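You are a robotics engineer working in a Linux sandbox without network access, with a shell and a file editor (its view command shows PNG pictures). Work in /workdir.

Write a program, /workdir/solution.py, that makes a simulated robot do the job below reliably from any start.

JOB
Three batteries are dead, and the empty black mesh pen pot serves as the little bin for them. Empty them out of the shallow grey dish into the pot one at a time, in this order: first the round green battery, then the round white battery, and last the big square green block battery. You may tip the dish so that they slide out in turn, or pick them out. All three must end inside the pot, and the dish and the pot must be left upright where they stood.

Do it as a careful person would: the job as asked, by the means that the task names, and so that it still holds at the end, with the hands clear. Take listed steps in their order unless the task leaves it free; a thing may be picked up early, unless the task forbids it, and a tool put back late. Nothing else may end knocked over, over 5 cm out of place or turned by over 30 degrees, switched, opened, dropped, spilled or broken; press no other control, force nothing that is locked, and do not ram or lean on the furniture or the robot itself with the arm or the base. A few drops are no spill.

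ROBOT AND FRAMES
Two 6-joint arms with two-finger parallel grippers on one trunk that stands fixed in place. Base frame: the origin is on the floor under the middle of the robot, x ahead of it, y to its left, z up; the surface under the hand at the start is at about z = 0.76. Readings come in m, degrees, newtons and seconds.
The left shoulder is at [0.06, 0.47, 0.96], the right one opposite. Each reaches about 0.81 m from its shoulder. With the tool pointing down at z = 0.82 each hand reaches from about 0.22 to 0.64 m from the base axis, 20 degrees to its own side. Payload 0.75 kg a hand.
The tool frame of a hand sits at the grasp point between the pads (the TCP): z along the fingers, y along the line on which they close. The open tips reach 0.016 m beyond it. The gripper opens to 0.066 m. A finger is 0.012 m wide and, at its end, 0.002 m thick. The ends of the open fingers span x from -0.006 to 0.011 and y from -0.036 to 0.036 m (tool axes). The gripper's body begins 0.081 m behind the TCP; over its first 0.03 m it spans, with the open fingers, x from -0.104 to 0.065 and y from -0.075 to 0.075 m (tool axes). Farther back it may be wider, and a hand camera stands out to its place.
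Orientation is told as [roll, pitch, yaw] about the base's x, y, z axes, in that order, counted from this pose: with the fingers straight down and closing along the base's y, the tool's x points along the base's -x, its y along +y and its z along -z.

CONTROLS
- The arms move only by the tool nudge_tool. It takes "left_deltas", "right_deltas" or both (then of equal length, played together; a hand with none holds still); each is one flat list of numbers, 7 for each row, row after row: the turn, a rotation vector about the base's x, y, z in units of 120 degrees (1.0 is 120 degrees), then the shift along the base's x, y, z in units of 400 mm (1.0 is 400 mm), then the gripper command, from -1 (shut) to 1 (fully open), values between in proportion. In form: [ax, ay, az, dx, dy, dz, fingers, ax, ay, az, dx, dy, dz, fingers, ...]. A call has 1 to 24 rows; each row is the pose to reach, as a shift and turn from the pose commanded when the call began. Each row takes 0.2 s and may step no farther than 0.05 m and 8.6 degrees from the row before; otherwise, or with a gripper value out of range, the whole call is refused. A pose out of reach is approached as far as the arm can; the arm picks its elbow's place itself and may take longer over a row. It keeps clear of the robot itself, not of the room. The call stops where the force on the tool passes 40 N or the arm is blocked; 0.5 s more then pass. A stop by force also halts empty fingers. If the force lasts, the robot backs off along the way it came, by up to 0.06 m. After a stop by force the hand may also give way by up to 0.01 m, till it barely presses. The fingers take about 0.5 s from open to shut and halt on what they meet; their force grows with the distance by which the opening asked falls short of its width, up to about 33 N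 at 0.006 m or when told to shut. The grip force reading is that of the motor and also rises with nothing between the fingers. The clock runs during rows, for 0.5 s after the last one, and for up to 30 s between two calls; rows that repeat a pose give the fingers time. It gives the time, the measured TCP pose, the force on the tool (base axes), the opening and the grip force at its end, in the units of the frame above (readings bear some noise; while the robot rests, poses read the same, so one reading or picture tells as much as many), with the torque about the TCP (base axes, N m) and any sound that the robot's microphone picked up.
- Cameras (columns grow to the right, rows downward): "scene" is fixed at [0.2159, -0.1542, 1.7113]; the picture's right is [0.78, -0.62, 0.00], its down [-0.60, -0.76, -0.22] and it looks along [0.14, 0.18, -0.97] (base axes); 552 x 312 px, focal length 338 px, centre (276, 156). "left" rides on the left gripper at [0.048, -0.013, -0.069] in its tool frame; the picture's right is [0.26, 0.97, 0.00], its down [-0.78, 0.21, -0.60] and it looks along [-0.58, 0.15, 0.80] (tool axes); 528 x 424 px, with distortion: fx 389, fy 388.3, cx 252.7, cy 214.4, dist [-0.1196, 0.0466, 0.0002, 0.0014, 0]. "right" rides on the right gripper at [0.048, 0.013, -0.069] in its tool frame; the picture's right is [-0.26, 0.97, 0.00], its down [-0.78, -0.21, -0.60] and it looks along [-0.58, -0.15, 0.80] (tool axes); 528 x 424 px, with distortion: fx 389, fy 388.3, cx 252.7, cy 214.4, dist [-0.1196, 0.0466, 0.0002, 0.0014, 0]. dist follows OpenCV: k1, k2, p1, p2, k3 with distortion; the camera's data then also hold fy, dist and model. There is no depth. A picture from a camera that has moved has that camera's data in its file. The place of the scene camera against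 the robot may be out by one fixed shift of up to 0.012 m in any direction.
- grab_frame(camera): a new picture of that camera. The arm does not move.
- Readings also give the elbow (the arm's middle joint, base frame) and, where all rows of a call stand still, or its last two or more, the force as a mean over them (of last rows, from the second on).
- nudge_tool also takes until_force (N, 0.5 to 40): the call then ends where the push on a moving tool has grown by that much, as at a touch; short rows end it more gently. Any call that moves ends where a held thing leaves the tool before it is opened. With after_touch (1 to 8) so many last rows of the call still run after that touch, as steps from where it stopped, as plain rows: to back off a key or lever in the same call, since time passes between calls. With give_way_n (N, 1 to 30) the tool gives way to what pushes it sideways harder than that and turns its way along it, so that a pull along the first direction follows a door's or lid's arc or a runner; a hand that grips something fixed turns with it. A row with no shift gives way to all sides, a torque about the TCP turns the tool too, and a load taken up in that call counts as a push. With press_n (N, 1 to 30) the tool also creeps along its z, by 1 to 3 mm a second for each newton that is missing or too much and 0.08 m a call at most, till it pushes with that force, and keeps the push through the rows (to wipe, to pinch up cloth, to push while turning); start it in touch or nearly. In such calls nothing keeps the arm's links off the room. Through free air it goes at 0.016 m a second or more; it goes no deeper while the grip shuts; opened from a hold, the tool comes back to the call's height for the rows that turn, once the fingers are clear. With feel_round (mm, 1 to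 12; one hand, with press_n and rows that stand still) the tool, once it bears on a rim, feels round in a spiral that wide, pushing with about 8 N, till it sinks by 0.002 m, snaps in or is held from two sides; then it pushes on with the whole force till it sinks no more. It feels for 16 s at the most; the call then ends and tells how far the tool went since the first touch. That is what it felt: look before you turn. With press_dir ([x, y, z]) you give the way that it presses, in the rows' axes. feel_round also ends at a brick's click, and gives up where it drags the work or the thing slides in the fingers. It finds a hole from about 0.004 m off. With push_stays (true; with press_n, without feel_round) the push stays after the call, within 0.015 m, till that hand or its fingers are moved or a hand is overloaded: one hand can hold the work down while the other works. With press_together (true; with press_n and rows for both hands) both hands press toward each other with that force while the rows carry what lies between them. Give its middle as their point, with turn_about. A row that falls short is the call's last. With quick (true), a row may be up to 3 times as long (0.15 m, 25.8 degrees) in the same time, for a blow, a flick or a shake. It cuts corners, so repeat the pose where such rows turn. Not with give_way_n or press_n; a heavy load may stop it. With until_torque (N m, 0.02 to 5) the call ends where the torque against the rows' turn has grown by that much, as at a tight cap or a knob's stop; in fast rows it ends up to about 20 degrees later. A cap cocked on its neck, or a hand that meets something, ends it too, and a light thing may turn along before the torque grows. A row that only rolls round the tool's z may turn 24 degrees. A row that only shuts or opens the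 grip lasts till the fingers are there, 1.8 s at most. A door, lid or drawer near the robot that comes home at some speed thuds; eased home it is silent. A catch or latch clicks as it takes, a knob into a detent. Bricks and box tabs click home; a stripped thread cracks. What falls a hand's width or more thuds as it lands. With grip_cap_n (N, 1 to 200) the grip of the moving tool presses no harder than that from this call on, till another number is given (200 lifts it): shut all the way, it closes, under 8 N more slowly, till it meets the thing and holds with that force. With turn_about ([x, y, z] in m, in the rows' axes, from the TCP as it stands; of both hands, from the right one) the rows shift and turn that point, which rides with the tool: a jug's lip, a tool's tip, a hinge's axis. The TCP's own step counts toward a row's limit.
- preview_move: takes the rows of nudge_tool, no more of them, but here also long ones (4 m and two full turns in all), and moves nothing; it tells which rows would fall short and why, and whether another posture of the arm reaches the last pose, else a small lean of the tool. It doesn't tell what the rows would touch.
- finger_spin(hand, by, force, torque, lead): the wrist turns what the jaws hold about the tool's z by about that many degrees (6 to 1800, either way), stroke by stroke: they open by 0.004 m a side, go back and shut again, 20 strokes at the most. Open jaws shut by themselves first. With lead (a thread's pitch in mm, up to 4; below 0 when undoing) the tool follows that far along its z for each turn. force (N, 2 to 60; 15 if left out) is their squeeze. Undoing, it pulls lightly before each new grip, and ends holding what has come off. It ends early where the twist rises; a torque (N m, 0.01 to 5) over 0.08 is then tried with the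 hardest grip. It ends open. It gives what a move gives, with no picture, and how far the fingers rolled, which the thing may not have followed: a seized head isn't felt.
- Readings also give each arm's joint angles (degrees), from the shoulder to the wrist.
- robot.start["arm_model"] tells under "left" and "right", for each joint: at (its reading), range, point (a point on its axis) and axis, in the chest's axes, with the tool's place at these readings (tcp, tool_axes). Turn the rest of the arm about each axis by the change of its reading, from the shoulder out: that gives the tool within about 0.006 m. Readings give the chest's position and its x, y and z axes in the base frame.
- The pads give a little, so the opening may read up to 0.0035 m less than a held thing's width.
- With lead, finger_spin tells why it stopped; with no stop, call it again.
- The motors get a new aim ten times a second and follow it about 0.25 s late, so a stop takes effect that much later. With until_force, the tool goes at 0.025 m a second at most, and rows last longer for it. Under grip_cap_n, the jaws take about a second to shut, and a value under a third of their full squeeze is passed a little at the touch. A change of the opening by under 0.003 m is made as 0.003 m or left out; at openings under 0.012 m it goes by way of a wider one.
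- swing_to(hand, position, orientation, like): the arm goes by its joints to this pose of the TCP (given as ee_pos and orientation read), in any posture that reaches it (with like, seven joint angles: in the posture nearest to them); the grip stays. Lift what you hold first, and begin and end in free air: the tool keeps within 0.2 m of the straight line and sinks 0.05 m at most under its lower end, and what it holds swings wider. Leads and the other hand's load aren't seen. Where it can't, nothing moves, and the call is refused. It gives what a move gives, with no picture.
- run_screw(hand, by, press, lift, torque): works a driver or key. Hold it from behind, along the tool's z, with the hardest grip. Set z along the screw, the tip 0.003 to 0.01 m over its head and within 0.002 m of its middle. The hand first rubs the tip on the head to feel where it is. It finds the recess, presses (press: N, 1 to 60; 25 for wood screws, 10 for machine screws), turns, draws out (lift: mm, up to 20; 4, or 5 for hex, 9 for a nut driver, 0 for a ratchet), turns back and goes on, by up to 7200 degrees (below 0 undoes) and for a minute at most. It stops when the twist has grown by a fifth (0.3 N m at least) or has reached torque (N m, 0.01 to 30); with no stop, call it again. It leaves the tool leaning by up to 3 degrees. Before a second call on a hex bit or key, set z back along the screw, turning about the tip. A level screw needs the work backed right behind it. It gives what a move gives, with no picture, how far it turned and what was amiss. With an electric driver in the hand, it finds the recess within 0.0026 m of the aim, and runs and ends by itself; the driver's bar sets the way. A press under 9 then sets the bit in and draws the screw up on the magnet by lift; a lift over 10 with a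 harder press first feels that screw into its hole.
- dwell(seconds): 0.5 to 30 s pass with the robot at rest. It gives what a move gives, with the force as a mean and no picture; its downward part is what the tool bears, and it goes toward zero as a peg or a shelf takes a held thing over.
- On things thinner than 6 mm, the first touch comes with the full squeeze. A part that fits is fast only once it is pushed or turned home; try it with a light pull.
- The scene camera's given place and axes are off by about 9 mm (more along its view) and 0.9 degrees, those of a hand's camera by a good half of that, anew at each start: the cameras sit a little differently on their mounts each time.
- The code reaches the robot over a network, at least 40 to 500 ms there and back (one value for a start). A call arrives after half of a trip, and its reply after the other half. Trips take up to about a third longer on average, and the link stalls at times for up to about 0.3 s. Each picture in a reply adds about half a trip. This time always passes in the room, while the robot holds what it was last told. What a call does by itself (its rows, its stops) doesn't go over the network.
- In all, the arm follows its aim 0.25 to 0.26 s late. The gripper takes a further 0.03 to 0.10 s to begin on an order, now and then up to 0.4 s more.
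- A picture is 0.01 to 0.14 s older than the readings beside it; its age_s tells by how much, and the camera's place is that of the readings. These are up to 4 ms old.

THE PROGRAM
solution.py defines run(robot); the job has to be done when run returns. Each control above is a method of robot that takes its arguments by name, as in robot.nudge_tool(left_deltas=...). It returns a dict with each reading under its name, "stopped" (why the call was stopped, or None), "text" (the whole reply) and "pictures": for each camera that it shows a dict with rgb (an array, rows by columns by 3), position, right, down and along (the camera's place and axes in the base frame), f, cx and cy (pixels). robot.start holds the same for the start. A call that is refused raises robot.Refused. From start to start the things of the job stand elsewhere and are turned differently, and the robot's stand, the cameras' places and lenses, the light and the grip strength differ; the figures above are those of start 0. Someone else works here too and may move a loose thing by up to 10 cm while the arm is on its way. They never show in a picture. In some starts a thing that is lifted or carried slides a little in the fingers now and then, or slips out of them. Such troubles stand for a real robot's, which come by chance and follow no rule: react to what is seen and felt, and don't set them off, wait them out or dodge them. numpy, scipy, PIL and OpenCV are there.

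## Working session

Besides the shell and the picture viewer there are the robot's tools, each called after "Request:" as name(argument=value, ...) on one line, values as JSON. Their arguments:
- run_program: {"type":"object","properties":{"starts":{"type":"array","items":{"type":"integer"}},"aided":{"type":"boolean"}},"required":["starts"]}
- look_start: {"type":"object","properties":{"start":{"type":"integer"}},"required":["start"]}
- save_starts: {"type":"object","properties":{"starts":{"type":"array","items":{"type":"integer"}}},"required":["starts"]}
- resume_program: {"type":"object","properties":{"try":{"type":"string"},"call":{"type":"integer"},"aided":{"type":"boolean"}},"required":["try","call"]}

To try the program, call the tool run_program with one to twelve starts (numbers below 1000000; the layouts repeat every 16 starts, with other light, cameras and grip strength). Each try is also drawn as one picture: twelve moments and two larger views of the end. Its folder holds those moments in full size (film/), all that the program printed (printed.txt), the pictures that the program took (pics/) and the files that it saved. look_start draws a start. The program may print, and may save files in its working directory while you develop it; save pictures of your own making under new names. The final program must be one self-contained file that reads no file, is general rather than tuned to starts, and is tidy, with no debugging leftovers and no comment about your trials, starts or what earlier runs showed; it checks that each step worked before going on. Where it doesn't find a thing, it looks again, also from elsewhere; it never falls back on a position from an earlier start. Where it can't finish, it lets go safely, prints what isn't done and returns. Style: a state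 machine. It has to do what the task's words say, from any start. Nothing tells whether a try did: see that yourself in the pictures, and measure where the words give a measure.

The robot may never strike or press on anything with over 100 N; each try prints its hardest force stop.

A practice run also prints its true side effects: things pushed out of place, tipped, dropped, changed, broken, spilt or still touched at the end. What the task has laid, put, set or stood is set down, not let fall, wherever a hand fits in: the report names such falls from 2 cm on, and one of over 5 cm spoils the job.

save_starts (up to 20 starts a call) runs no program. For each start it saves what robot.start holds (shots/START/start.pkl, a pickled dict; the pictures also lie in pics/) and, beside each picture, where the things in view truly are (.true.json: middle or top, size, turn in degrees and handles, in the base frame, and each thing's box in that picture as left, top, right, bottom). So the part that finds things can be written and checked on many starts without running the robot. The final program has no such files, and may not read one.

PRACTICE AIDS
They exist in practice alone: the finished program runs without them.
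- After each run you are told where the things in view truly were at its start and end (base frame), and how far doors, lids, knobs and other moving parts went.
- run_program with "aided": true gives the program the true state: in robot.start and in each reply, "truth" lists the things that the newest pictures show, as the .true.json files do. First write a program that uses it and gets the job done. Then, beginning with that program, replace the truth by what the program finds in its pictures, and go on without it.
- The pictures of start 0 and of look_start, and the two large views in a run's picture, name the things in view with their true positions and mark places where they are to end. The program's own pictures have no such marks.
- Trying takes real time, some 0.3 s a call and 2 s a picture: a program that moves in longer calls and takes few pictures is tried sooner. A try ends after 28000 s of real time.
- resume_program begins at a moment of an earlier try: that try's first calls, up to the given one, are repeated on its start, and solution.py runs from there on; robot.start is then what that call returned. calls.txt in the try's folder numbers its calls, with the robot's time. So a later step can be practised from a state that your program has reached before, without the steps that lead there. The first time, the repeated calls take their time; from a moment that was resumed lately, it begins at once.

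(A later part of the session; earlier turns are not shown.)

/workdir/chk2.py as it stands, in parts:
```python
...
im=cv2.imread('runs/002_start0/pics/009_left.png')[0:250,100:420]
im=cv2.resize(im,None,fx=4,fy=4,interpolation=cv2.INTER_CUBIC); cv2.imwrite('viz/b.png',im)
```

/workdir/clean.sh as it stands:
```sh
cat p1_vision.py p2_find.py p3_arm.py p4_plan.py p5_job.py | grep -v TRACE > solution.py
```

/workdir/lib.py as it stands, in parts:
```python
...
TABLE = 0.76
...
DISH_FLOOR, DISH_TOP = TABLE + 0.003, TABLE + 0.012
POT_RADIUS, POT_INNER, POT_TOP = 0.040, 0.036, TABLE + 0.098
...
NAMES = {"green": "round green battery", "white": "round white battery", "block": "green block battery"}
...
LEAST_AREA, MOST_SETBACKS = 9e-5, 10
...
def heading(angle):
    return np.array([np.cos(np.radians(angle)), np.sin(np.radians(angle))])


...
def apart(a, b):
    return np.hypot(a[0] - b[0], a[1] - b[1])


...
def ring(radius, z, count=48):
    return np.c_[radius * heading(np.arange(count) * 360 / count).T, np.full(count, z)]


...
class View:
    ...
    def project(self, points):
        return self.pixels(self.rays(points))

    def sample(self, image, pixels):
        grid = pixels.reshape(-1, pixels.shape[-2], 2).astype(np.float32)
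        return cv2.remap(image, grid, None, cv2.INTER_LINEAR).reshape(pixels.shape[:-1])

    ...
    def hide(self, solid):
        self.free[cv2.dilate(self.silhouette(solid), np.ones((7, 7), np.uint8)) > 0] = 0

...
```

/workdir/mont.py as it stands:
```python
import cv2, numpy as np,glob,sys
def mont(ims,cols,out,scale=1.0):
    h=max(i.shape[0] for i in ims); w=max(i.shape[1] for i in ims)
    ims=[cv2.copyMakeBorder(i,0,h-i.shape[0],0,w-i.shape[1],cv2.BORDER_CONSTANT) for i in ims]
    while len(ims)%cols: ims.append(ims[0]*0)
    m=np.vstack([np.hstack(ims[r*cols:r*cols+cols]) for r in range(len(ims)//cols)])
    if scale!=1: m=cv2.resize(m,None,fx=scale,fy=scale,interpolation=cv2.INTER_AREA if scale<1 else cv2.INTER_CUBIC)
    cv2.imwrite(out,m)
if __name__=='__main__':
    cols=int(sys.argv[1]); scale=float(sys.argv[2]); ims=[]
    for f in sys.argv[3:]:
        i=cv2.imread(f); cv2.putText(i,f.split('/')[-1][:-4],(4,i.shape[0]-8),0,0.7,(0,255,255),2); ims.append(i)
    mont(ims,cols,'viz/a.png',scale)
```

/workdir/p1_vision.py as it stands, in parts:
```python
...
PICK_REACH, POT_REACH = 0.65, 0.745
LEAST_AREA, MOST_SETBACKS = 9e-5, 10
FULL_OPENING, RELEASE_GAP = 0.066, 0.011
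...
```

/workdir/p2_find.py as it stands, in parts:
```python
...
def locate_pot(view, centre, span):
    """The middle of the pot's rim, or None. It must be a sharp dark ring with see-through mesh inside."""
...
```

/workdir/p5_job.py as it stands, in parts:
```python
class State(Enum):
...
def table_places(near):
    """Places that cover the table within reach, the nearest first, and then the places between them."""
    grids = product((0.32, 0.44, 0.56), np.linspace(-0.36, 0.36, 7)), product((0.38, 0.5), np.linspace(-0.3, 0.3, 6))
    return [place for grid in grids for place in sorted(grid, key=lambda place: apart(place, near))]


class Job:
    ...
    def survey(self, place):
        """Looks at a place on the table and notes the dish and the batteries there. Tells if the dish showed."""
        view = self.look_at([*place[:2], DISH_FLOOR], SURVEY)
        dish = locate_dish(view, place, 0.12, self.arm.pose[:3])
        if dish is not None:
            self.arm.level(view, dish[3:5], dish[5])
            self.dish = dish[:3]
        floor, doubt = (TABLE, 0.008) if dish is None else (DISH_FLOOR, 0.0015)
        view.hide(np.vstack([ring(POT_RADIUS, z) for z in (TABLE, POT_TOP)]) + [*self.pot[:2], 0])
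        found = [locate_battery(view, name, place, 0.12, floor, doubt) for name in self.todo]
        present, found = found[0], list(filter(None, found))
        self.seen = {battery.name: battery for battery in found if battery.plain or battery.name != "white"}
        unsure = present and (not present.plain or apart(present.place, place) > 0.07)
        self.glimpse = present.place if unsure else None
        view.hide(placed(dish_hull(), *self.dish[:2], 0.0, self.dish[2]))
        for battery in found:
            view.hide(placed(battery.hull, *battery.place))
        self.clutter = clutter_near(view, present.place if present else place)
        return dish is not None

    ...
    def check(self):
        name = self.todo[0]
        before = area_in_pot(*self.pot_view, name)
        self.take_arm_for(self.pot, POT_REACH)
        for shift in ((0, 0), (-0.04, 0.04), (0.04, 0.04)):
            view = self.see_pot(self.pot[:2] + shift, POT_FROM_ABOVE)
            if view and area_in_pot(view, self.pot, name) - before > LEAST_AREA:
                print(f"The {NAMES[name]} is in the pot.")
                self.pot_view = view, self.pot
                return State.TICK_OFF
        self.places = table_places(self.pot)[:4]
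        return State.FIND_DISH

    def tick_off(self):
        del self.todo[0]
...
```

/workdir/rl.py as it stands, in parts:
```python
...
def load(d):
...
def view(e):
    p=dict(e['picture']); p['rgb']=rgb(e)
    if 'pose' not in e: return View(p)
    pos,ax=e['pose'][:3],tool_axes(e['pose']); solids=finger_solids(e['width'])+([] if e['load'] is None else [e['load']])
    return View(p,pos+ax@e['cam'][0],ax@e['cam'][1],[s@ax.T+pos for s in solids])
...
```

```bash
cd /workdir; sed -i 's/^LEAST_AREA, MOST_SETBACKS = 9e-5, 10/LEAST_AREA, MOST_SETBACKS = 7e-5, 10/' p1_vision.py; cat > t_potmove.py <<'E'
from rl import *
rows=[]
for d in sorted(x[:-8] for x in glob.glob('runs/01[0-6]*/log.pkl')):
    L,D=load(d); last=None
    for k,e in L:
        if k=='picture' and 'pot' in e['visible']:
            p=np.array(e['T']['pot']['centre']); st=e['state']['name'].upper()
            if last is not None:
                m=p-last[0]; r=p[:2]-[.06,.47]; dist=np.linalg.norm(r); r/=dist
                if st in('CHECK','CARRY') and not d.startswith('runs/013'):
                    rows.append((round(1e3*np.linalg.norm(m[:2]),1),round(1e3*m[:2]@r,1),last[1],st,e['state']['todo'][0],round(dist,3),d[5:],int(d[-3:])%16,e['call']))
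            last=p,st
print('before release',sorted([r for r in rows if r[3]=='CARRY'])[-4:])
A=sorted([r for r in rows if r[3]=='CHECK' and r[2]=='CARRY']); print(len(A),np.percentile([r[0] for r in A],[50,75,90,97]))
for r in A[-12:]: print(*r)
E
python3 t_potmove.py
```

```text
before release [(np.float64(0.0), np.float64(0.0), 'FIND_POT', 'CARRY', 'white', np.float64(0.708), '016_start174', 14, 70), (np.float64(0.0), np.float64(0.0), 'FIND_POT', 'CARRY', 'white', np.float64(0.716), '015_start155', 11, 70), (np.float64(0.0), np.float64(0.0), 'FIND_POT', 'CARRY', 'white', np.float64(0.719), '014_start155', 11, 93), (np.float64(1.4), np.float64(1.4), 'CARRY', 'CARRY', 'green', np.float64(0.707), '016_start174', 14, 36)]
70 [1.  1.4 3.  5. ]
2.2 0.0 CARRY CHECK green 0.708 011_start144 0 40
2.2 2.2 CARRY CHECK white 0.648 012_start146 2 98
3.0 -1.2 CARRY CHECK block 0.668 014_start150 6 122
3.0 2.5 CARRY CHECK green 0.617 011_start145 1 41
3.0 2.5 CARRY CHECK green 0.617 015_start161 1 70
3.0 2.7 CARRY CHECK white 0.659 014_start153 9 110
3.6 -0.2 CARRY CHECK green 0.679 014_start147 3 52
4.1 4.0 CARRY CHECK green 0.682 016_start173 13 56
4.5 2.7 CARRY CHECK block 0.648 012_start148 4 112
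5.0 -0.5 CARRY CHECK green 0.679 012_start147 3 52
5.0 4.3 CARRY CHECK green 0.701 011_start146 2 74
7.0 6.4 CARRY CHECK green 0.676 012_start150 6 41
```

```bash
cd /workdir; cat t_moved.py; python3 t_moved.py 'runs/00[89]*,runs/01[0-2]*' 0.02 2>&1 | tail -30; ls -d runs/*146
```

```text
from rl import *
for d in sorted(sum((glob.glob(g) for g in sys.argv[1].split(',')),[])):
    L,D=load(d); last={}; ev=[]; out=[]
    for k,e in L:
        if k=='state' and (e['name'] in('GRASP',) or e['error']): ev.append(f"{e['call']}:{e['todo'][0]}:"+('drop' if e['error'] and ('drop' in e['error'] or 'slip' in e['error']) else e['name'].lower()))
        if k=='picture':
            for n,t in e['T'].items():
                if n in('green','white','block') or 'centre' not in t or 'yaw' not in t: continue
                if n not in last: last[n]=t
                if apart(t['centre'],last[n]['centre'])>float(sys.argv[2]) or abs(wrapped(t['yaw']-last[n]['yaw']))>8:
                    out.append(f"  {e['call']} {n} by {apart(t['centre'],last[n]['centre'])*1e3:.0f}mm {wrapped(t['yaw']-last[n]['yaw']):.0f}deg after {ev[-1:]} in {e['state']['name']}"); last[n]=t
    if out: print(d); print('\n'.join(out))
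Traceback (most recent call last):
  File "/workdir/t_moved.py", line 3, in <module>
    L,D=load(d); last={}; ev=[]; out=[]
        ~~~~^^^
  File "/workdir/rl.py", line 6, in load
    D=pickle.load(open(d+'/log.pkl','rb')); L=D['log']; T={KEY.get(t['name'],t['name']):t for t in D['truth'] or []}
                  ~~~~^^^^^^^^^^^^^^^^^^^
FileNotFoundError: [Errno 2] No such file or directory: 'runs/010_start133/log.pkl'
runs/011_start146
runs/012_start146
```

```bash
cd /workdir; python3 t_moved.py "$(ls runs/*/log.pkl | grep -v 'runs/00[0-7]' | grep -v 'runs/013' | sed 's/.log.pkl//' | tr '\n' ',' | sed 's/,$//')" 0.025 2>&1 | tail -40; python3 ana.py 'runs/012_start146' 0 60 | cut -c1-170 | head -50
```

```text
runs/011_start145
  56 marker pen by 35mm -17deg after ['54:white:drop'] in CHECK
runs/011_start146
  29 pot by 86mm -1deg after ['19:green:drop'] in FIND_BATTERY
runs/012_start147
  22 marker pen by 6mm -13deg after ['20:green:drop'] in CHECK
runs/014_start147
  22 marker pen by 4mm -9deg after ['20:green:drop'] in CHECK
runs/014_start155
  114 marker pen by 76mm -95deg after ['112:block:drop'] in FIND_DISH
runs/015_start161
  62 racing game case by 68mm -27deg after ['59:green:grasp'] in FIND_POT
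  72 racing game disc by 67mm 4deg after ['59:green:grasp'] in FIND_DISH
runs/015_start168
  83 racing game disc by 357mm 50deg after ['81:white:drop'] in CHECK
  83 racing game case by 386mm 88deg after ['81:white:drop'] in CHECK
runs/016_start164
  101 usb stick by 58mm -1deg after ['98:block:drop'] in FIND_DISH
runs/016_start166
  106 usb stick by 16mm -39deg after ['104:block:drop'] in FIND_DISH
runs/016_start170
  96 usb stick by 31mm 65deg after ['93:block:drop'] in FIND_DISH
runs/016_start173
  72 dish by 29mm 1deg after ['69:white:drop'] in FIND_DISH
== runs/012_start146
  3 pic  
  4 pic  
  6 pic pot 0.64/1.00/1.00 
  8 pic dish 0.57/1.00/0.83 green 0.50/1.00/0.83 white 0.50/1.00/0.98 block 0.77/1.00/0.92 
  11 pic green 0.50/1.00/0.90 
  12 desc miss [-0.9  1.  -0.7 -0.2  0.5  0.3] Fz 2.8 
  13 pic green 0.50/1.00/0.84 
  14 desc miss [-0.5 -0.3 -0.8  0.2 -0.1 -0.1] Fz 5.0 
  15 pic green 0.50/1.00/0.87 area 0 
  16 desc miss [-0.2 -0.4  1.8 -0.  -0.1 -0.3] Fz 4.1 
  17 desc miss [ 0.9  1.1 -0.6  0.  -0.2 -0. ] Fz 5.0 
17 APPROACH left -> GRASP  cost 0.15 open 28 axes [180.   0. -14.] half [25.4  7.2  7.2] at [467.9  81.3 772.4 182. ]
20 FIND_POT left -> None Interrupted('test drop at 0.73') 
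  22 pic pot 0.59/1.00/1.00 area 0  [green->[0.408, -0.048, 0.767] 158 113] [white->[0.469, 0.064, 0.77] -90 15] [block->[0.486, 0.019, 0.787] 173 0] [dish->[0.47, 0.057,
  24 pic pot 0.44/0.80/0.76 area 0 
  26 pic pot 0.45/0.87/1.00 area 0 
  28 pic dish 0.56/1.00/0.89 green 0.00/0.29/0.94 white 0.50/1.00/0.92 block 0.74/1.00/1.00 
  30 pic dish 0.15/0.38/0.00 green 0.50/1.00/0.53 white 0.50/1.00/0.37 block 0.17/0.00/0.00 
  33 pic green 0.50/0.89/0.92 
  34 desc miss [-0.6  1.4 -1.8 -0.2 -0.  -0.3] Fz 4.8 
  35 pic green 0.50/1.00/0.90 
  36 desc miss [ 0.2 -1.3  1.8 -0.1  0.  -0.2] Fz 3.5 
  37 pic green 0.50/1.00/0.87 
  38 desc miss [ 0.2 -0.5  1.2  0.3  0.1  0.2] Fz 7.6 
  39 desc miss [ 1.1 -0.8  0.7  0.1 -0.1 -0.1] Fz 7.5 
39 APPROACH left -> GRASP  cost 0.28 open 36 axes [180.   0.  28.] half [25.4  7.2  7.2] at [404.3 -51.6 758.6 251.1]
  42 pic pot 0.52/0.76/1.00 
  44 pic pot 0.52/0.68/1.00 
  45 desc miss [-1.2 -0.6  1.5  0.2  0.1  0.2] Fz 5.1 
  46 pic pot 0.52/0.71/1.00 area 0 
  50 pic pot 0.64/1.00/1.00 area 445  [green->[0.356, -0.091, 0.771] -168 100]
  52 pic dish 0.57/0.92/0.90 white 0.50/1.00/0.86 block 0.80/1.00/0.79 
  55 pic white 0.50/1.00/0.91 
  56 desc miss [ 0.2 -0.3 -0.4 -0.1  0.2  0.3] Fz 4.2 
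  57 pic white 0.50/1.00/0.94 
  58 desc miss [ 0.9 -1.1  0.4  0.2 -0.3 -0.4] Fz 5.3 
  59 pic white 0.50/1.00/0.92 
  60 desc miss [ 0.2  0.9  0.3 -0.   0.2 -0. ] Fz 5.9 
60 APPROACH left -> GRASP  cost 0.14 open 36 axes [-0.  0. 28.] half [25.4  7.2  7.2] at [463.4  50.5 774.  181.1]
```

```bash
cd /workdir; python3 ana.py 'runs/011_start146' 16 36 | cut -c1-260; python3 - <<'E'
from rl import *
np.set_printoptions(precision=3)
for d,lo,hi,names in (('runs/011_start146',0,36,['pot']),('runs/015_start168',55,90,['racing game case','green','white']),('runs/016_start173',60,76,['dish','white'])):
    L,D=load(d); print(d)
    for k,e in L:
        if lo<=e['call']<=hi:
            if k=='picture': print('   ',e['call'],'pic',[(n,e['T'][n]['centre']) for n in names if n in e['visible']])
            if k=='move' and d.endswith('146'): print(e['call'],e['side'],e['reading']['clock'],e['pose'].round(3))
E
```

```text
== runs/011_start146
  16 desc miss [ 0.   0.2  0.7 -0.1 -0.1 -0.2] Fz 5.1 
16 APPROACH left -> GRASP  cost 0.15 open 28 axes [180.   0. -14.] half [25.4  7.2  7.2] at [467.7  81.5 773.  181.9]
19 FIND_POT left -> None Interrupted('test drop at 0.73') 
  21 pic pot 0.58/1.00/1.00 area 0  [green->[0.399, -0.039, 0.767] -21 26]
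  23 pic pot 0.44/0.81/0.76 area 0 
  25 pic pot 0.47/0.89/0.99 area 0 
  27 pic dish 0.59/0.94/0.88 green 0.12/0.19/0.00 white 0.71/1.00/1.00 block 0.44/0.70/0.79 
  29 pic dish 0.14/0.00/0.00 green 0.56/1.00/0.93 white 0.69/1.00/0.48 block 0.00/0.00/0.00  [pot->[0.322, -0.176, 0.809] 137 0]
  32 pic green 0.08/1.00/0.43 
32 APPROACH left -> None Interrupted('the round green battery is no longer where it was') cost 0.23 open 36 axes [ -0.   0. -35.] half [25.4  7.2  7.2] at [399.5 -42.7 767.7 250.6]
  35 pic dish 0.58/0.91/0.90 green 0.18/0.42/0.00 white 0.71/1.00/1.00 block 0.46/0.60/0.54 
runs/011_start146
1 left 2.8 [ 0.242  0.414  1.084  0.1   -0.4   -0.   ]
2 right 5.5 [ 0.243 -0.414  1.084  0.001  0.7   -0.1  ]
    3 pic [('pot', [0.357, -0.097, 0.809])]
    4 pic [('pot', [0.357, -0.097, 0.809])]
5 left 10.9 [  0.334  -0.138   0.999  19.312 -35.647 102.147]
    6 pic [('pot', [0.357, -0.097, 0.809])]
7 left 15.1 [ 0.422  0.035  0.914  2.914 -3.286  0.216]
    8 pic [('pot', [0.357, -0.097, 0.809])]
9 left 17.6 [ 0.433  0.086  0.88  12.72   2.257  3.242]
10 left 19.0 [ 0.446  0.084  0.854 14.322  0.4    3.27 ]
    11 pic [('pot', [0.357, -0.097, 0.809])]
12 left 21.0 [ 0.464  0.079  0.821 14.118  0.546  2.143]
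    13 pic [('pot', [0.357, -0.097, 0.809])]
14 left 22.8 [ 0.467  0.078  0.8   13.923  0.453  1.843]
    15 pic [('pot', [0.357, -0.097, 0.809])]
16 left 24.4 [ 0.467  0.079  0.787 13.926  0.395  1.643]
17 left 25.8 [ 0.467  0.079  0.786 13.927  0.323  1.728]
18 left 29.9 [  0.397  -0.03    0.953  12.055 -13.986  74.913]
19 left 31.6 [  0.397  -0.031   0.956  12.244 -14.367  74.885]
20 left 33.6 [  0.331  -0.137   0.993  18.633 -34.856 101.611]
    21 pic [('pot', [0.357, -0.097, 0.809])]
22 left 35.2 [  0.292  -0.099   0.98   17.428 -34.198 100.337]
    23 pic [('pot', [0.357, -0.097, 0.809])]
24 left 37.2 [  0.372  -0.097   1.     22.022 -33.973 106.876]
    25 pic [('pot', [0.357, -0.097, 0.809])]
26 left 41.7 [ 0.431  0.051  0.914  2.398 -2.701 -0.057]
    27 pic [('pot', [0.357, -0.097, 0.809])]
28 left 45.3 [  0.272  -0.09    0.913   5.429 -11.169  -0.03 ]
    29 pic [('pot', [0.322, -0.176, 0.809])]
30 left 50.8 [   0.421    0.029    0.881  -13.265  -32.851 -109.879]
31 left 52.2 [   0.411    0.007    0.835  -13.568  -32.443 -109.427]
    32 pic [('pot', [0.322, -0.176, 0.809])]
33 left 54.0 [   0.414    0.003    0.913  -13.343  -32.632 -109.266]
34 left 57.9 [ 0.429  0.053  0.912  1.293 -1.805 -0.22 ]
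    35 pic [('pot', [0.322, -0.176, 0.809])]
36 left 60.6 [ 0.373  0.013  0.911  0.599 -0.601 -0.103]
runs/015_start168
    56 pic [('racing game case', [0.564, 0.285, 0.764]), ('green', [0.358, -0.147, 0.771]), ('white', [0.529, 0.106, 0.767])]
    59 pic [('racing game case', [0.564, 0.285, 0.764]), ('green', [0.358, -0.147, 0.771]), ('white', [0.529, 0.106, 0.767])]
    61 pic [('racing game case', [0.564, 0.285, 0.764]), ('green', [0.358, -0.147, 0.771]), ('white', [0.529, 0.106, 0.767])]
    63 pic [('racing game case', [0.564, 0.285, 0.764]), ('green', [0.358, -0.147, 0.771]), ('white', [0.529, 0.106, 0.767])]
    68 pic [('racing game case', [0.564, 0.285, 0.764]), ('green', [0.358, -0.147, 0.771]), ('white', [0.522, 0.208, 0.767])]
    70 pic [('racing game case', [0.564, 0.285, 0.764]), ('green', [0.358, -0.147, 0.771]), ('white', [0.522, 0.208, 0.767])]
    73 pic [('racing game case', [0.564, 0.285, 0.764]), ('green', [0.358, -0.147, 0.771]), ('white', [0.522, 0.208, 0.767])]
    75 pic [('racing game case', [0.564, 0.285, 0.764]), ('green', [0.358, -0.147, 0.771]), ('white', [0.522, 0.208, 0.767])]
    77 pic [('racing game case', [0.564, 0.285, 0.764]), ('green', [0.358, -0.147, 0.771]), ('white', [0.522, 0.208, 0.767])]
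    83 pic [('racing game case', [0.363, -0.045, 0.812]), ('green', [0.359, -0.148, 0.771]), ('white', [0.462, 0.027, 0.767])]
    85 pic [('racing game case', [0.363, -0.045, 0.812]), ('green', [0.359, -0.148, 0.771]), ('white', [0.462, 0.027, 0.767])]
    87 pic [('racing game case', [0.363, -0.045, 0.812]), ('green', [0.359, -0.148, 0.771]), ('white', [0.462, 0.027, 0.767])]
    89 pic [('racing game case', [0.363, -0.045, 0.812]), ('green', [0.359, -0.148, 0.771]), ('white', [0.462, 0.027, 0.767])]
runs/016_start173
    61 pic [('dish', [0.424, 0.077, 0.766]), ('white', [0.423, 0.074, 0.77])]
    63 pic [('dish', [0.424, 0.077, 0.766]), ('white', [0.423, 0.074, 0.77])]
    65 pic [('dish', [0.424, 0.077, 0.766]), ('white', [0.423, 0.074, 0.77])]
    72 pic [('dish', [0.425, 0.071, 0.766]), ('white', [0.424, 0.065, 0.77])]
    75 pic [('dish', [0.425, 0.071, 0.766]), ('white', [0.424, 0.065, 0.77])]
```

```bash
cd /workdir; cat p1_vision.py p2_find.py p3_arm.py p4_plan.py p5_job.py > lib.py; cat > t_survpot.py <<'E'
from rl import *
from multiprocessing import Pool
import time
def one(d):
    L,D=load(d); out=[]; rng=np.random.default_rng(1)
    for k,e in L:
        if k=='picture' and 'pose' in e and e['state']['name'].upper() in('FIND_BATTERY','FIND_DISH'):
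            v=view(e); t=np.r_[e['T']['pot']['centre'][:2],POT_TOP]
            old=t+np.r_[rng.uniform(0,.1)*heading(rng.uniform(0,360)),0]
            t0=time.process_time(); p=locate_pot(v,old,.12); dt=time.process_time()-t0
            vis=(v.sample(v.free,v.project(ring(POT_RADIUS,0)+t)[None])>.99).mean()
            out.append((d[5:],e['call'],apart(e['pose'],t),vis,np.nan if p is None else apart(p,t),np.nan if p is None else p[2]-POT_TOP,dt))
    return out
if __name__=='__main__':
    R=sum(Pool(2).map(one,sorted(x[:-8] for x in glob.glob('runs/01[0-6]*/log.pkl'))),[])
    A=np.array([r[2:] for r in R]); print(len(A),'cpu',A[:,4].mean().round(2))
    for lo,hi in ((0,.08),(.08,.12),(.12,.16),(.16,.2),(.2,1)):
        m=(A[:,0]>=lo)&(A[:,0]<hi); f=m&np.isfinite(A[:,2])
        print(lo,hi,m.sum(),'rim visible %.2f'%A[m,1].mean(),'found',f.sum(),'err mm',(1e3*np.percentile(A[f,2],[50,90,100])).round() if f.any() else '')
    print([(r[0],r[1],round(r[3],2),round(r[4],3),round(r[5],3)) for r in R if r[4]>.02])
E
python3 t_survpot.py
```

```text
654 cpu 0.04
0 0.08 40 rim visible 0.55 found 34 err mm [ 6.  9. 11.]
0.08 0.12 47 rim visible 0.33 found 11 err mm [13. 15. 16.]
0.12 0.16 107 rim visible 0.13 found 16 err mm [10. 13. 17.]
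0.16 0.2 149 rim visible 0.00 found 0 err mm 
0.2 1 311 rim visible 0.00 found 0 err mm 
[]
```

```bash
cd /workdir; python3 - <<'E'
def sub(fn, pairs):
    p=open(fn).read()
    for old,new in pairs:
        assert p.count(old)==1,(fn,old,p.count(old))
        p=p.replace(old,new)
    open(fn,'w').write(p)
sub('p5_job.py',[
('''        """Looks at a place on the table and notes the dish and the batteries there. Tells if the dish showed."""
''','''        """Looks at a place on the table and notes the things that show there. Tells if the dish is one of them."""
'''),
('''        floor, doubt = (TABLE, 0.008) if dish is None else (DISH_FLOOR, 0.0015)
        view.hide(np.vstack([ring(POT_RADIUS, z) for z in (TABLE, POT_TOP)]) + [*self.pot[:2], 0])
''','''        pot = locate_pot(view, self.pot, 0.12)
        if pot is not None and apart(pot, self.pot) > 0.02:
            self.pot = pot
        view.hide(np.vstack([ring(POT_RADIUS, z) for z in (TABLE, POT_TOP)]) + [*self.pot[:2], 0])
        floor, doubt = (TABLE, 0.008) if dish is None else (DISH_FLOOR, 0.0015)
'''),
('''        self.places = table_places(self.pot)[:4]
        return State.FIND_DISH
''','''        self.places = table_places(self.pot)[:4]
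        self.setbacks, self.trouble = self.setbacks + 1, f"the {NAMES[name]} does not get into the pot"
        return State.GIVE_UP if self.setbacks > MOST_SETBACKS else State.FIND_DISH
'''),
])
E
awk 'length>120{print FILENAME": "FNR": "length}' p[1-5]_*.py; sh clean.sh; python3 -c "import solution"
```

```text
(no output)
```

Request:
run_program(starts=[300,301,302,303,304,305,306,307,308,309,310,311])

```text
start 300: the program ran to its end; ended at 108 s after 74 calls; force stops 0; side effects: none; picture: runs/019_start300/film.png
truly, at the start (base frame, m): green rechargeable battery middle [0.469, 0.14, 0.77], turned -90.0 degrees; pen pot middle [0.368, -0.082, 0.809], turned 150.0 degrees; white rechargeable battery middle [0.469, 0.103, 0.77], turned -90.0 degrees; block battery middle [0.497, 0.063, 0.787], turned 16.0 degrees; battery dish middle [0.47, 0.1, 0.766], turned -90.0 degrees; usb stick middle [0.57, 0.06, 0.764], turned -70.0 degrees; racing game disc middle [0.61, 0.285, 0.764], turned -113.0 degrees; marker pen middle [0.565, -0.1, 0.769], turned -82.0 degrees; racing game case middle [0.614, 0.285, 0.764], turned -93.0 degrees
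truly, at the end (base frame, m): green rechargeable battery middle [0.353, -0.105, 0.789], turned 36.0 degrees; pen pot middle [0.37, -0.083, 0.809], turned 149.0 degrees; white rechargeable battery middle [0.383, -0.07, 0.771], turned -137.0 degrees; block battery middle [0.37, -0.091, 0.773], turned -135.0 degrees
truly, parts that move: racing game case lid turns from 0 (shut) to 115 (open) degrees: 115 at the start, 115 to 115 on the way, 115 at the end; puzzle game case lid turns from 0 (shut) to 115 (open) degrees: 108 at the start, 108 to 108 on the way, 108 at the end; microphone talk button slides from 0 (shut) to 1 (open) mm: -0 at the start, -0 to -0 on the way, -0 at the end
The round green battery is in the pot.
The round white battery is in the pot.
The green block battery is in the pot.

start 301: the program ran to its end; ended at 106 s after 70 calls; force stops 0; side effects: none; picture: runs/019_start301/film.png
truly, at the start (base frame, m): green rechargeable battery middle [0.419, 0.14, 0.77], turned -90.0 degrees; pen pot middle [0.366, -0.135, 0.809], turned 179.0 degrees; white rechargeable battery middle [0.419, 0.103, 0.77], turned -90.0 degrees; block battery middle [0.445, 0.059, 0.787], turned -120.0 degrees; battery dish middle [0.42, 0.1, 0.766], turned -90.0 degrees; racing game disc middle [0.56, 0.285, 0.764], turned -113.0 degrees; racing game case middle [0.564, 0.285, 0.764], turned -93.0 degrees; usb stick middle [0.52, 0.06, 0.764], turned -70.0 degrees; marker pen middle [0.515, -0.1, 0.769], turned -82.0 degrees; racing game case lid middle [0.659, 0.28, 0.83], turned to 115.0 degrees (shut 0.0, open 115.0); puzzle game disc middle [0.552, 0.432, 0.764], turned -84.0 degrees; puzzle game case middle [0.556, 0.432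, 0.764], turned -89.0 degrees; puzzle game case lid middle [0.643, 0.434, 0.833], turned to 108.0 degrees (shut 0.0, open 115.0)
truly, at the end (base frame, m): green rechargeable battery middle [0.368, -0.144, 0.771], turned 4.0 degrees; pen pot middle [0.366, -0.134, 0.809], turned 179.0 degrees; white rechargeable battery middle [0.348, -0.127, 0.771], turned 160.0 degrees; block battery middle [0.384, -0.127, 0.777], turned 20.0 degrees; mug middle [0.53, -0.48, 0.807], turned -120.0 degrees
truly, parts that move: racing game case lid turns from 0 (shut) to 115 (open) degrees: 115 at the start, 115 to 115 on the way, 115 at the end; puzzle game case lid turns from 0 (shut) to 115 (open) degrees: 108 at the start, 108 to 108 on the way, 108 at the end; microphone talk button slides from 0 (shut) to 1 (open) mm: -0 at the start, -0 to -0 on the way, -0 at the end
The round green battery is in the pot.
The round white battery is in the pot.
The green block battery is in the pot.

start 302: the program ran to its end; ended at 136 s after 73 calls; force stops 0; side effects: none; picture: runs/019_start302/film.png
truly, at the start (base frame, m): green rechargeable battery middle [0.469, 0.09, 0.77], turned -90.0 degrees; pen pot middle [0.478, -0.099, 0.809], turned -75.0 degrees; white rechargeable battery middle [0.469, 0.053, 0.77], turned -90.0 degrees; block battery middle [0.486, 0.015, 0.787], turned 141.0 degrees; battery dish middle [0.47, 0.05, 0.766], turned -90.0 degrees; usb stick middle [0.57, 0.01, 0.764], turned -70.0 degrees; racing game disc middle [0.61, 0.235, 0.764], turned -113.0 degrees; racing game case middle [0.614, 0.235, 0.764], turned -93.0 degrees; marker pen middle [0.565, -0.15, 0.769], turned -82.0 degrees; racing game case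 lid middle [0.709, 0.23, 0.83], turned to 115.0 degrees (shut 0.0, open 115.0)
truly, at the end (base frame, m): green rechargeable battery middle [0.46, -0.106, 0.771], turned -168.0 degrees; pen pot middle [0.478, -0.102, 0.809], turned -75.0 degrees; white rechargeable battery middle [0.495, -0.094, 0.771], turned 25.0 degrees; block battery middle [0.476, -0.099, 0.78], turned -160.0 degrees
truly, parts that move: racing game case lid turns from 0 (shut) to 115 (open) degrees: 115 at the start, 115 to 115 on the way, 115 at the end; puzzle game case lid turns from 0 (shut) to 115 (open) degrees: 108 at the start, 108 to 108 on the way, 108 at the end; microphone talk button slides from 0 (shut) to 1 (open) mm: -0 at the start, -0 to -0 on the way, -0 at the end
The round green battery is in the pot.
The round white battery is in the pot.
The green block battery is in the pot.

start 303: the program ran to its end; ended at 125 s after 84 calls; force stops 0; side effects: none; picture: runs/019_start303/film.png
truly, at the start (base frame, m): green rechargeable battery middle [0.469, 0.09, 0.77], turned -90.0 degrees; pen pot middle [0.445, -0.095, 0.809], turned -88.0 degrees; white rechargeable battery middle [0.469, 0.053, 0.77], turned -90.0 degrees; block battery middle [0.49, 0.01, 0.787], turned 69.0 degrees; battery dish middle [0.47, 0.05, 0.766], turned -90.0 degrees; usb stick middle [0.57, 0.01, 0.764], turned -70.0 degrees; racing game disc middle [0.61, 0.235, 0.764], turned -113.0 degrees; racing game case middle [0.614, 0.235, 0.764], turned -93.0 degrees; marker pen middle [0.565, -0.15, 0.769], turned -82.0 degrees; racing game case lid middle [0.709, 0.23, 0.83], turned to 115.0 degrees (shut 0.0, open 115.0)
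truly, at the end (base frame, m): green rechargeable battery middle [0.448, -0.126, 0.789], turned 32.0 degrees; pen pot middle [0.446, -0.097, 0.809], turned -88.0 degrees; white rechargeable battery middle [0.446, -0.112, 0.771], turned 78.0 degrees; block battery middle [0.451, -0.09, 0.784], turned -102.0 degrees
truly, parts that move: racing game case lid turns from 0 (shut) to 115 (open) degrees: 115 at the start, 115 to 115 on the way, 115 at the end; puzzle game case lid turns from 0 (shut) to 115 (open) degrees: 108 at the start, 108 to 108 on the way, 108 at the end; microphone talk button slides from 0 (shut) to 1 (open) mm: -0 at the start, -0 to -0 on the way, -0 at the end
The round green battery is in the pot.
Setback: the round white battery is no longer where it was.
The round white battery is in the pot.
The green block battery is in the pot.

start 304: the program ran to its end; ended at 108 s after 72 calls; force stops 0; side effects: none; picture: runs/019_start304/film.png
truly, at the start (base frame, m): green rechargeable battery middle [0.469, 0.19, 0.77], turned -90.0 degrees; pen pot middle [0.386, -0.158, 0.809], turned -106.0 degrees; white rechargeable battery middle [0.469, 0.153, 0.77], turned -90.0 degrees; block battery middle [0.47, 0.112, 0.787], turned -90.0 degrees; battery dish middle [0.47, 0.15, 0.766], turned -90.0 degrees; racing game disc middle [0.61, 0.335, 0.764], turned -113.0 degrees; racing game case middle [0.614, 0.335, 0.764], turned -93.0 degrees; marker pen middle [0.565, -0.05, 0.769], turned -82.0 degrees; racing game case lid middle [0.709, 0.33, 0.83], turned to 115.0 degrees (shut 0.0, open 115.0); usb stick middle [0.57, 0.11, 0.764], turned -70.0 degrees; puzzle game disc middle [0.602, 0.482, 0.764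], turned -84.0 degrees; puzzle game case middle [0.606, 0.482, 0.764], turned -89.0 degrees; puzzle game case lid middle [0.693, 0.484, 0.833], turned to 108.0 degrees (shut 0.0, open 115.0)
truly, at the end (base frame, m): green rechargeable battery middle [0.381, -0.159, 0.771], turned 14.0 degrees; pen pot middle [0.385, -0.157, 0.809], turned -107.0 degrees; white rechargeable battery middle [0.367, -0.161, 0.771], turned 14.0 degrees; block battery middle [0.397, -0.151, 0.779], turned 19.0 degrees; mug middle [0.58, -0.43, 0.807], turned -120.0 degrees
truly, parts that move: racing game case lid turns from 0 (shut) to 115 (open) degrees: 115 at the start, 115 to 115 on the way, 115 at the end; puzzle game case lid turns from 0 (shut) to 115 (open) degrees: 108 at the start, 108 to 108 on the way, 108 at the end; microphone talk button slides from 0 (shut) to 1 (open) mm: -0 at the start, -0 to -0 on the way, -0 at the end
The round green battery is in the pot.
The round white battery is in the pot.
The green block battery is in the pot.

start 305: the program ran to its end; ended at 124 s after 72 calls; force stops 0; side effects: none; picture: runs/019_start305/film.png
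truly, at the start (base frame, m): green rechargeable battery middle [0.419, 0.142, 0.77], turned -90.0 degrees; pen pot middle [0.389, -0.049, 0.809], turned 108.0 degrees; white rechargeable battery middle [0.419, 0.105, 0.77], turned -90.0 degrees; block battery middle [0.412, 0.047, 0.787], turned 177.0 degrees; battery dish middle [0.42, 0.099, 0.766], turned -90.0 degrees; marker pen middle [0.515, -0.1, 0.769], turned -82.0 degrees; usb stick middle [0.52, 0.06, 0.764], turned -70.0 degrees; racing game disc middle [0.56, 0.285, 0.764], turned -113.0 degrees; racing game case middle [0.564, 0.285, 0.764], turned -93.0 degrees; racing game case lid middle [0.659, 0.28, 0.83], turned to 115.0 degrees (shut 0.0, open 115.0); gamepad charging plate middle [0.64, -0.27, 0.766], turned -90.0 degrees; battery charger middle [0.67, -0.04, 0.773], turned -90.0 degrees
truly, at the end (base frame, m): green rechargeable battery middle [0.374, -0.044, 0.771], turned 166.0 degrees; pen pot middle [0.389, -0.05, 0.809], turned 108.0 degrees; white rechargeable battery middle [0.396, -0.036, 0.779], turned 75.0 degrees; block battery middle [0.392, -0.057, 0.786], turned 40.0 degrees; mug middle [0.53, -0.48, 0.807], turned -120.0 degrees; puzzle game disc middle [0.552, 0.432, 0.764], turned -84.0 degrees
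truly, parts that move: racing game case lid turns from 0 (shut) to 115 (open) degrees: 115 at the start, 115 to 115 on the way, 115 at the end; puzzle game case lid turns from 0 (shut) to 115 (open) degrees: 108 at the start, 108 to 108 on the way, 108 at the end; microphone talk button slides from 0 (shut) to 1 (open) mm: -0 at the start, -0 to -0 on the way, -0 at the end
The round green battery is in the pot.
The round white battery is in the pot.
The green block battery is in the pot.

start 306: the program ran to its end; ended at 97 s after 70 calls; force stops 0; side effects: none; picture: runs/019_start306/film.png
truly, at the start (base frame, m): green rechargeable battery middle [0.469, 0.09, 0.77], turned -90.0 degrees; pen pot middle [0.357, -0.097, 0.809], turned 138.0 degrees; white rechargeable battery middle [0.469, 0.053, 0.77], turned -90.0 degrees; block battery middle [0.488, -0.001, 0.787], turned 171.0 degrees; battery dish middle [0.47, 0.05, 0.766], turned -90.0 degrees; marker pen middle [0.565, -0.15, 0.769], turned -82.0 degrees; usb stick middle [0.57, 0.01, 0.764], turned -70.0 degrees; racing game disc middle [0.61, 0.235, 0.764], turned -113.0 degrees; racing game case middle [0.614, 0.235, 0.764], turned -93.0 degrees; racing game case lid middle [0.709, 0.23, 0.83], turned to 115.0 degrees (shut 0.0, open 115.0)
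truly, at the end (base frame, m): green rechargeable battery middle [0.345, -0.093, 0.771], turned 174.0 degrees; pen pot middle [0.357, -0.098, 0.809], turned 138.0 degrees; white rechargeable battery middle [0.376, -0.096, 0.771], turned 6.0 degrees; block battery middle [0.347, -0.091, 0.791], turned 174.0 degrees
truly, parts that move: racing game case lid turns from 0 (shut) to 115 (open) degrees: 115 at the start, 115 to 115 on the way, 115 at the end; puzzle game case lid turns from 0 (shut) to 115 (open) degrees: 108 at the start, 108 to 108 on the way, 108 at the end; microphone talk button slides from 0 (shut) to 1 (open) mm: -0 at the start, -0 to -0 on the way, -0 at the end
The round green battery is in the pot.
The round white battery is in the pot.
The green block battery is in the pot.

start 307: the program ran to its end; ended at 110 s after 72 calls; force stops 0; side effects: none; picture: runs/019_start307/film.png
truly, at the start (base frame, m): green rechargeable battery middle [0.469, 0.09, 0.77], turned -90.0 degrees; pen pot middle [0.404, -0.116, 0.809], turned -134.0 degrees; white rechargeable battery middle [0.469, 0.053, 0.77], turned -90.0 degrees; block battery middle [0.484, 0.009, 0.787], turned -153.0 degrees; battery dish middle [0.47, 0.05, 0.766], turned -90.0 degrees; marker pen middle [0.565, -0.15, 0.769], turned -82.0 degrees; usb stick middle [0.57, 0.01, 0.764], turned -70.0 degrees; racing game disc middle [0.61, 0.235, 0.764], turned -113.0 degrees; racing game case middle [0.614, 0.235, 0.764], turned -93.0 degrees; racing game case lid middle [0.709, 0.23, 0.83], turned to 115.0 degrees (shut 0.0, open 115.0)
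truly, at the end (base frame, m): green rechargeable battery middle [0.389, -0.127, 0.771], turned 16.0 degrees; pen pot middle [0.406, -0.122, 0.809], turned -134.0 degrees; white rechargeable battery middle [0.426, -0.12, 0.771], turned -177.0 degrees; block battery middle [0.398, -0.114, 0.786], turned 88.0 degrees
truly, parts that move: racing game case lid turns from 0 (shut) to 115 (open) degrees: 115 at the start, 115 to 115 on the way, 115 at the end; puzzle game case lid turns from 0 (shut) to 115 (open) degrees: 108 at the start, 108 to 108 on the way, 108 at the end; microphone talk button slides from 0 (shut) to 1 (open) mm: -0 at the start, -0 to -0 on the way, -0 at the end
The round green battery is in the pot.
The round white battery is in the pot.
The green block battery is in the pot.

start 308: the program ran to its end; ended at 107 s after 72 calls; force stops 0; side effects: none; picture: runs/019_start308/film.png
truly, at the start (base frame, m): green rechargeable battery middle [0.469, 0.09, 0.77], turned -90.0 degrees; pen pot middle [0.357, -0.103, 0.809], turned 119.0 degrees; white rechargeable battery middle [0.469, 0.053, 0.77], turned -90.0 degrees; block battery middle [0.484, 0.012, 0.787], turned 39.0 degrees; battery dish middle [0.47, 0.05, 0.766], turned -90.0 degrees; marker pen middle [0.565, -0.15, 0.769], turned -82.0 degrees; usb stick middle [0.57, 0.01, 0.764], turned -70.0 degrees
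truly, at the end (base frame, m): green rechargeable battery middle [0.344, -0.092, 0.771], turned 139.0 degrees; pen pot middle [0.357, -0.105, 0.809], turned 120.0 degrees; white rechargeable battery middle [0.357, -0.099, 0.771], turned -40.0 degrees; block battery middle [0.363, -0.111, 0.783], turned -130.0 degrees
truly, parts that move: racing game case lid turns from 0 (shut) to 115 (open) degrees: 115 at the start, 115 to 115 on the way, 115 at the end; puzzle game case lid turns from 0 (shut) to 115 (open) degrees: 108 at the start, 108 to 108 on the way, 108 at the end; microphone talk button slides from 0 (shut) to 1 (open) mm: -0 at the start, -0 to -0 on the way, -0 at the end
The round green battery is in the pot.
The round white battery is in the pot.
The green block battery is in the pot.

start 309: the program ran to its end; ended at 110 s after 67 calls; force stops 0; side effects: none; picture: runs/019_start309/film.png
truly, at the start (base frame, m): green rechargeable battery middle [0.469, 0.188, 0.77], turned -90.0 degrees; pen pot middle [0.369, -0.118, 0.809], turned 152.0 degrees; white rechargeable battery middle [0.469, 0.151, 0.77], turned -90.0 degrees; block battery middle [0.482, 0.102, 0.787], turned -90.0 degrees; battery dish middle [0.47, 0.15, 0.766], turned -90.0 degrees; marker pen middle [0.565, -0.05, 0.769], turned -82.0 degrees; usb stick middle [0.57, 0.11, 0.764], turned -70.0 degrees
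truly, at the end (base frame, m): green rechargeable battery middle [0.471, 0.188, 0.77], turned -90.0 degrees; pen pot middle [0.369, -0.118, 0.809], turned 152.0 degrees; white rechargeable battery middle [0.469, 0.151, 0.77], turned -90.0 degrees; block battery middle [0.482, 0.102, 0.787], turned -90.0 degrees
truly, parts that move: racing game case lid turns from 0 (shut) to 115 (open) degrees: 115 at the start, 115 to 115 on the way, 115 at the end; puzzle game case lid turns from 0 (shut) to 115 (open) degrees: 108 at the start, 108 to 108 on the way, 108 at the end; microphone talk button slides from 0 (shut) to 1 (open) mm: -0 at the start, -0 to -0 on the way, -0 at the end
Setback: the pot is no longer where it was.
Setback: the pot is no longer where it was.
Setback: the pot is no longer where it was.
Setback: the pot is no longer where it was.
Setback: the pot is no longer where it was.
Setback: the pot is no longer where it was.
Setback: the pot is no longer where it was.
Setback: the pot is no longer where it was.
Setback: the pot is no longer where it was.
Setback: the pot is no longer where it was.
Setback: the pot is no longer where it was.
Not done, because the pot is no longer where it was: round green battery, round white battery, green block battery.

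start 310: the program ran to its end; ended at 107 s after 72 calls; force stops 0; side effects: none; picture: runs/019_start310/film.png
truly, at the start (base frame, m): green rechargeable battery middle [0.419, 0.14, 0.77], turned -90.0 degrees; pen pot middle [0.326, -0.145, 0.809], turned -171.0 degrees; white rechargeable battery middle [0.419, 0.103, 0.77], turned -90.0 degrees; block battery middle [0.446, 0.07, 0.787], turned -150.0 degrees; battery dish middle [0.42, 0.1, 0.766], turned -90.0 degrees; usb stick middle [0.52, 0.06, 0.764], turned -70.0 degrees; marker pen middle [0.515, -0.1, 0.769], turned -82.0 degrees; racing game disc middle [0.56, 0.285, 0.764], turned -113.0 degrees; racing game case middle [0.564, 0.285, 0.764], turned -93.0 degrees; racing game case lid middle [0.659, 0.28, 0.83], turned to 115.0 degrees (shut 0.0, open 115.0)
truly, at the end (base frame, m): green rechargeable battery middle [0.346, -0.146, 0.771], turned 177.0 degrees; pen pot middle [0.326, -0.145, 0.809], turned -169.0 degrees; white rechargeable battery middle [0.33, -0.138, 0.771], turned -3.0 degrees; block battery middle [0.333, -0.148, 0.791], turned -174.0 degrees; mug middle [0.53, -0.48, 0.807], turned -120.0 degrees; puzzle game disc middle [0.552, 0.432, 0.764], turned -84.0 degrees
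truly, parts that move: racing game case lid turns from 0 (shut) to 115 (open) degrees: 115 at the start, 115 to 115 on the way, 115 at the end; puzzle game case lid turns from 0 (shut) to 115 (open) degrees: 108 at the start, 108 to 108 on the way, 108 at the end; microphone talk button slides from 0 (shut) to 1 (open) mm: -0 at the start, -0 to -0 on the way, -0 at the end
The round green battery is in the pot.
The round white battery is in the pot.
The green block battery is in the pot.

start 311: the program ran to its end; ended at 109 s after 74 calls; force stops 2, the hardest at 40 N; side effects: none; picture: runs/019_start311/film.png
truly, at the start (base frame, m): green rechargeable battery middle [0.419, 0.14, 0.77], turned -90.0 degrees; pen pot middle [0.356, -0.197, 0.809], turned -97.0 degrees; white rechargeable battery middle [0.419, 0.103, 0.77], turned -90.0 degrees; block battery middle [0.42, 0.062, 0.787], turned -90.0 degrees; marker pen middle [0.515, -0.1, 0.769], turned -82.0 degrees; battery dish middle [0.42, 0.1, 0.766], turned -90.0 degrees; usb stick middle [0.52, 0.06, 0.764], turned -70.0 degrees; battery charger middle [0.67, -0.04, 0.773], turned -90.0 degrees; gamepad charging plate middle [0.64, -0.27, 0.766], turned -90.0 degrees
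truly, at the end (base frame, m): green rechargeable battery middle [0.372, -0.205, 0.771], turned 155.0 degrees; pen pot middle [0.355, -0.197, 0.809], turned -97.0 degrees; white rechargeable battery middle [0.339, -0.201, 0.771], turned -173.0 degrees; block battery middle [0.355, -0.19, 0.787], turned 46.0 degrees; mug middle [0.53, -0.48, 0.807], turned -120.0 degrees; puzzle game disc middle [0.552, 0.432, 0.764], turned -84.0 degrees
truly, parts that move: racing game case lid turns from 0 (shut) to 115 (open) degrees: 115 at the start, 115 to 115 on the way, 115 at the end; puzzle game case lid turns from 0 (shut) to 115 (open) degrees: 108 at the start, 108 to 108 on the way, 108 at the end; microphone talk button slides from 0 (shut) to 1 (open) mm: -0 at the start, -0 to -0 on the way, -0 at the end
Setback: stopped in row 3 (left hand): the force on the tool passed its limit at 40 N (the readings are from after the stop); the commanded pose is now the measured one.
Setback: stopped in row 3 (left hand): the force on the tool passed its limit at 40 N (the readings are from after the stop); the commanded pose is now the measured one.
The round green battery is in the pot.
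The round white battery is in the pot.
The green block battery is in the pot.
```

```bash
cd /workdir; ls runs/019_start309/pics | grep png | tr '\n' ' '; head -12 runs/019_start311/calls.txt; ls runs/019_start311/film; python3 - <<'E'
import cv2,sys,glob,json,numpy as np
from mont import mont
ims=[]
for f in sorted(glob.glob('runs/019_start309/pics/*_left.png')):
    n=int(f.split('/')[-1][:3])
    if n in (0,7) or 20<n<34:
        i=cv2.imread(f); cv2.putText(i,str(n),(4,i.shape[0]-8),0,0.9,(0,255,255),2); ims.append(i)
mont(ims[:6],3,'viz/b.png',0.85)
E
```

```text
000_left.png 000_right.png 000_scene.png 004_scene.png 005_scene.png 007_left.png 010_left.png 014_left.png 016_left.png 019_left.png 024_left.png 026_left.png 028_left.png 031_left.png 034_left.png 036_left.png 039_left.png 041_left.png 043_left.png 046_left.png 049_left.png 051_left.png 053_left.png 056_left.png 059_left.png 061_left.png 063_left.png 066_left.png 069_left.png 071_left.png 074_left.png 076_left.png 1 3.0 s nudge_tool
2 6.0 s nudge_tool
3 6.1 s grab_frame
4 6.5 s grab_frame
5 11.4 s nudge_tool
6 11.5 s grab_frame
7 15.4 s nudge_tool
8 15.5 s grab_frame
9 19.4 s nudge_tool
10 20.8 s nudge_tool
11 20.9 s grab_frame
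12 22.7 s nudge_tool
00_0s.png
01_6s.png
02_15s.png
03_21s.png
04_32s.png
05_46s.png
06_60s.png
07_72s.png
08_85s.png
09_90s.png
10_102s.png
11_109s.png
```

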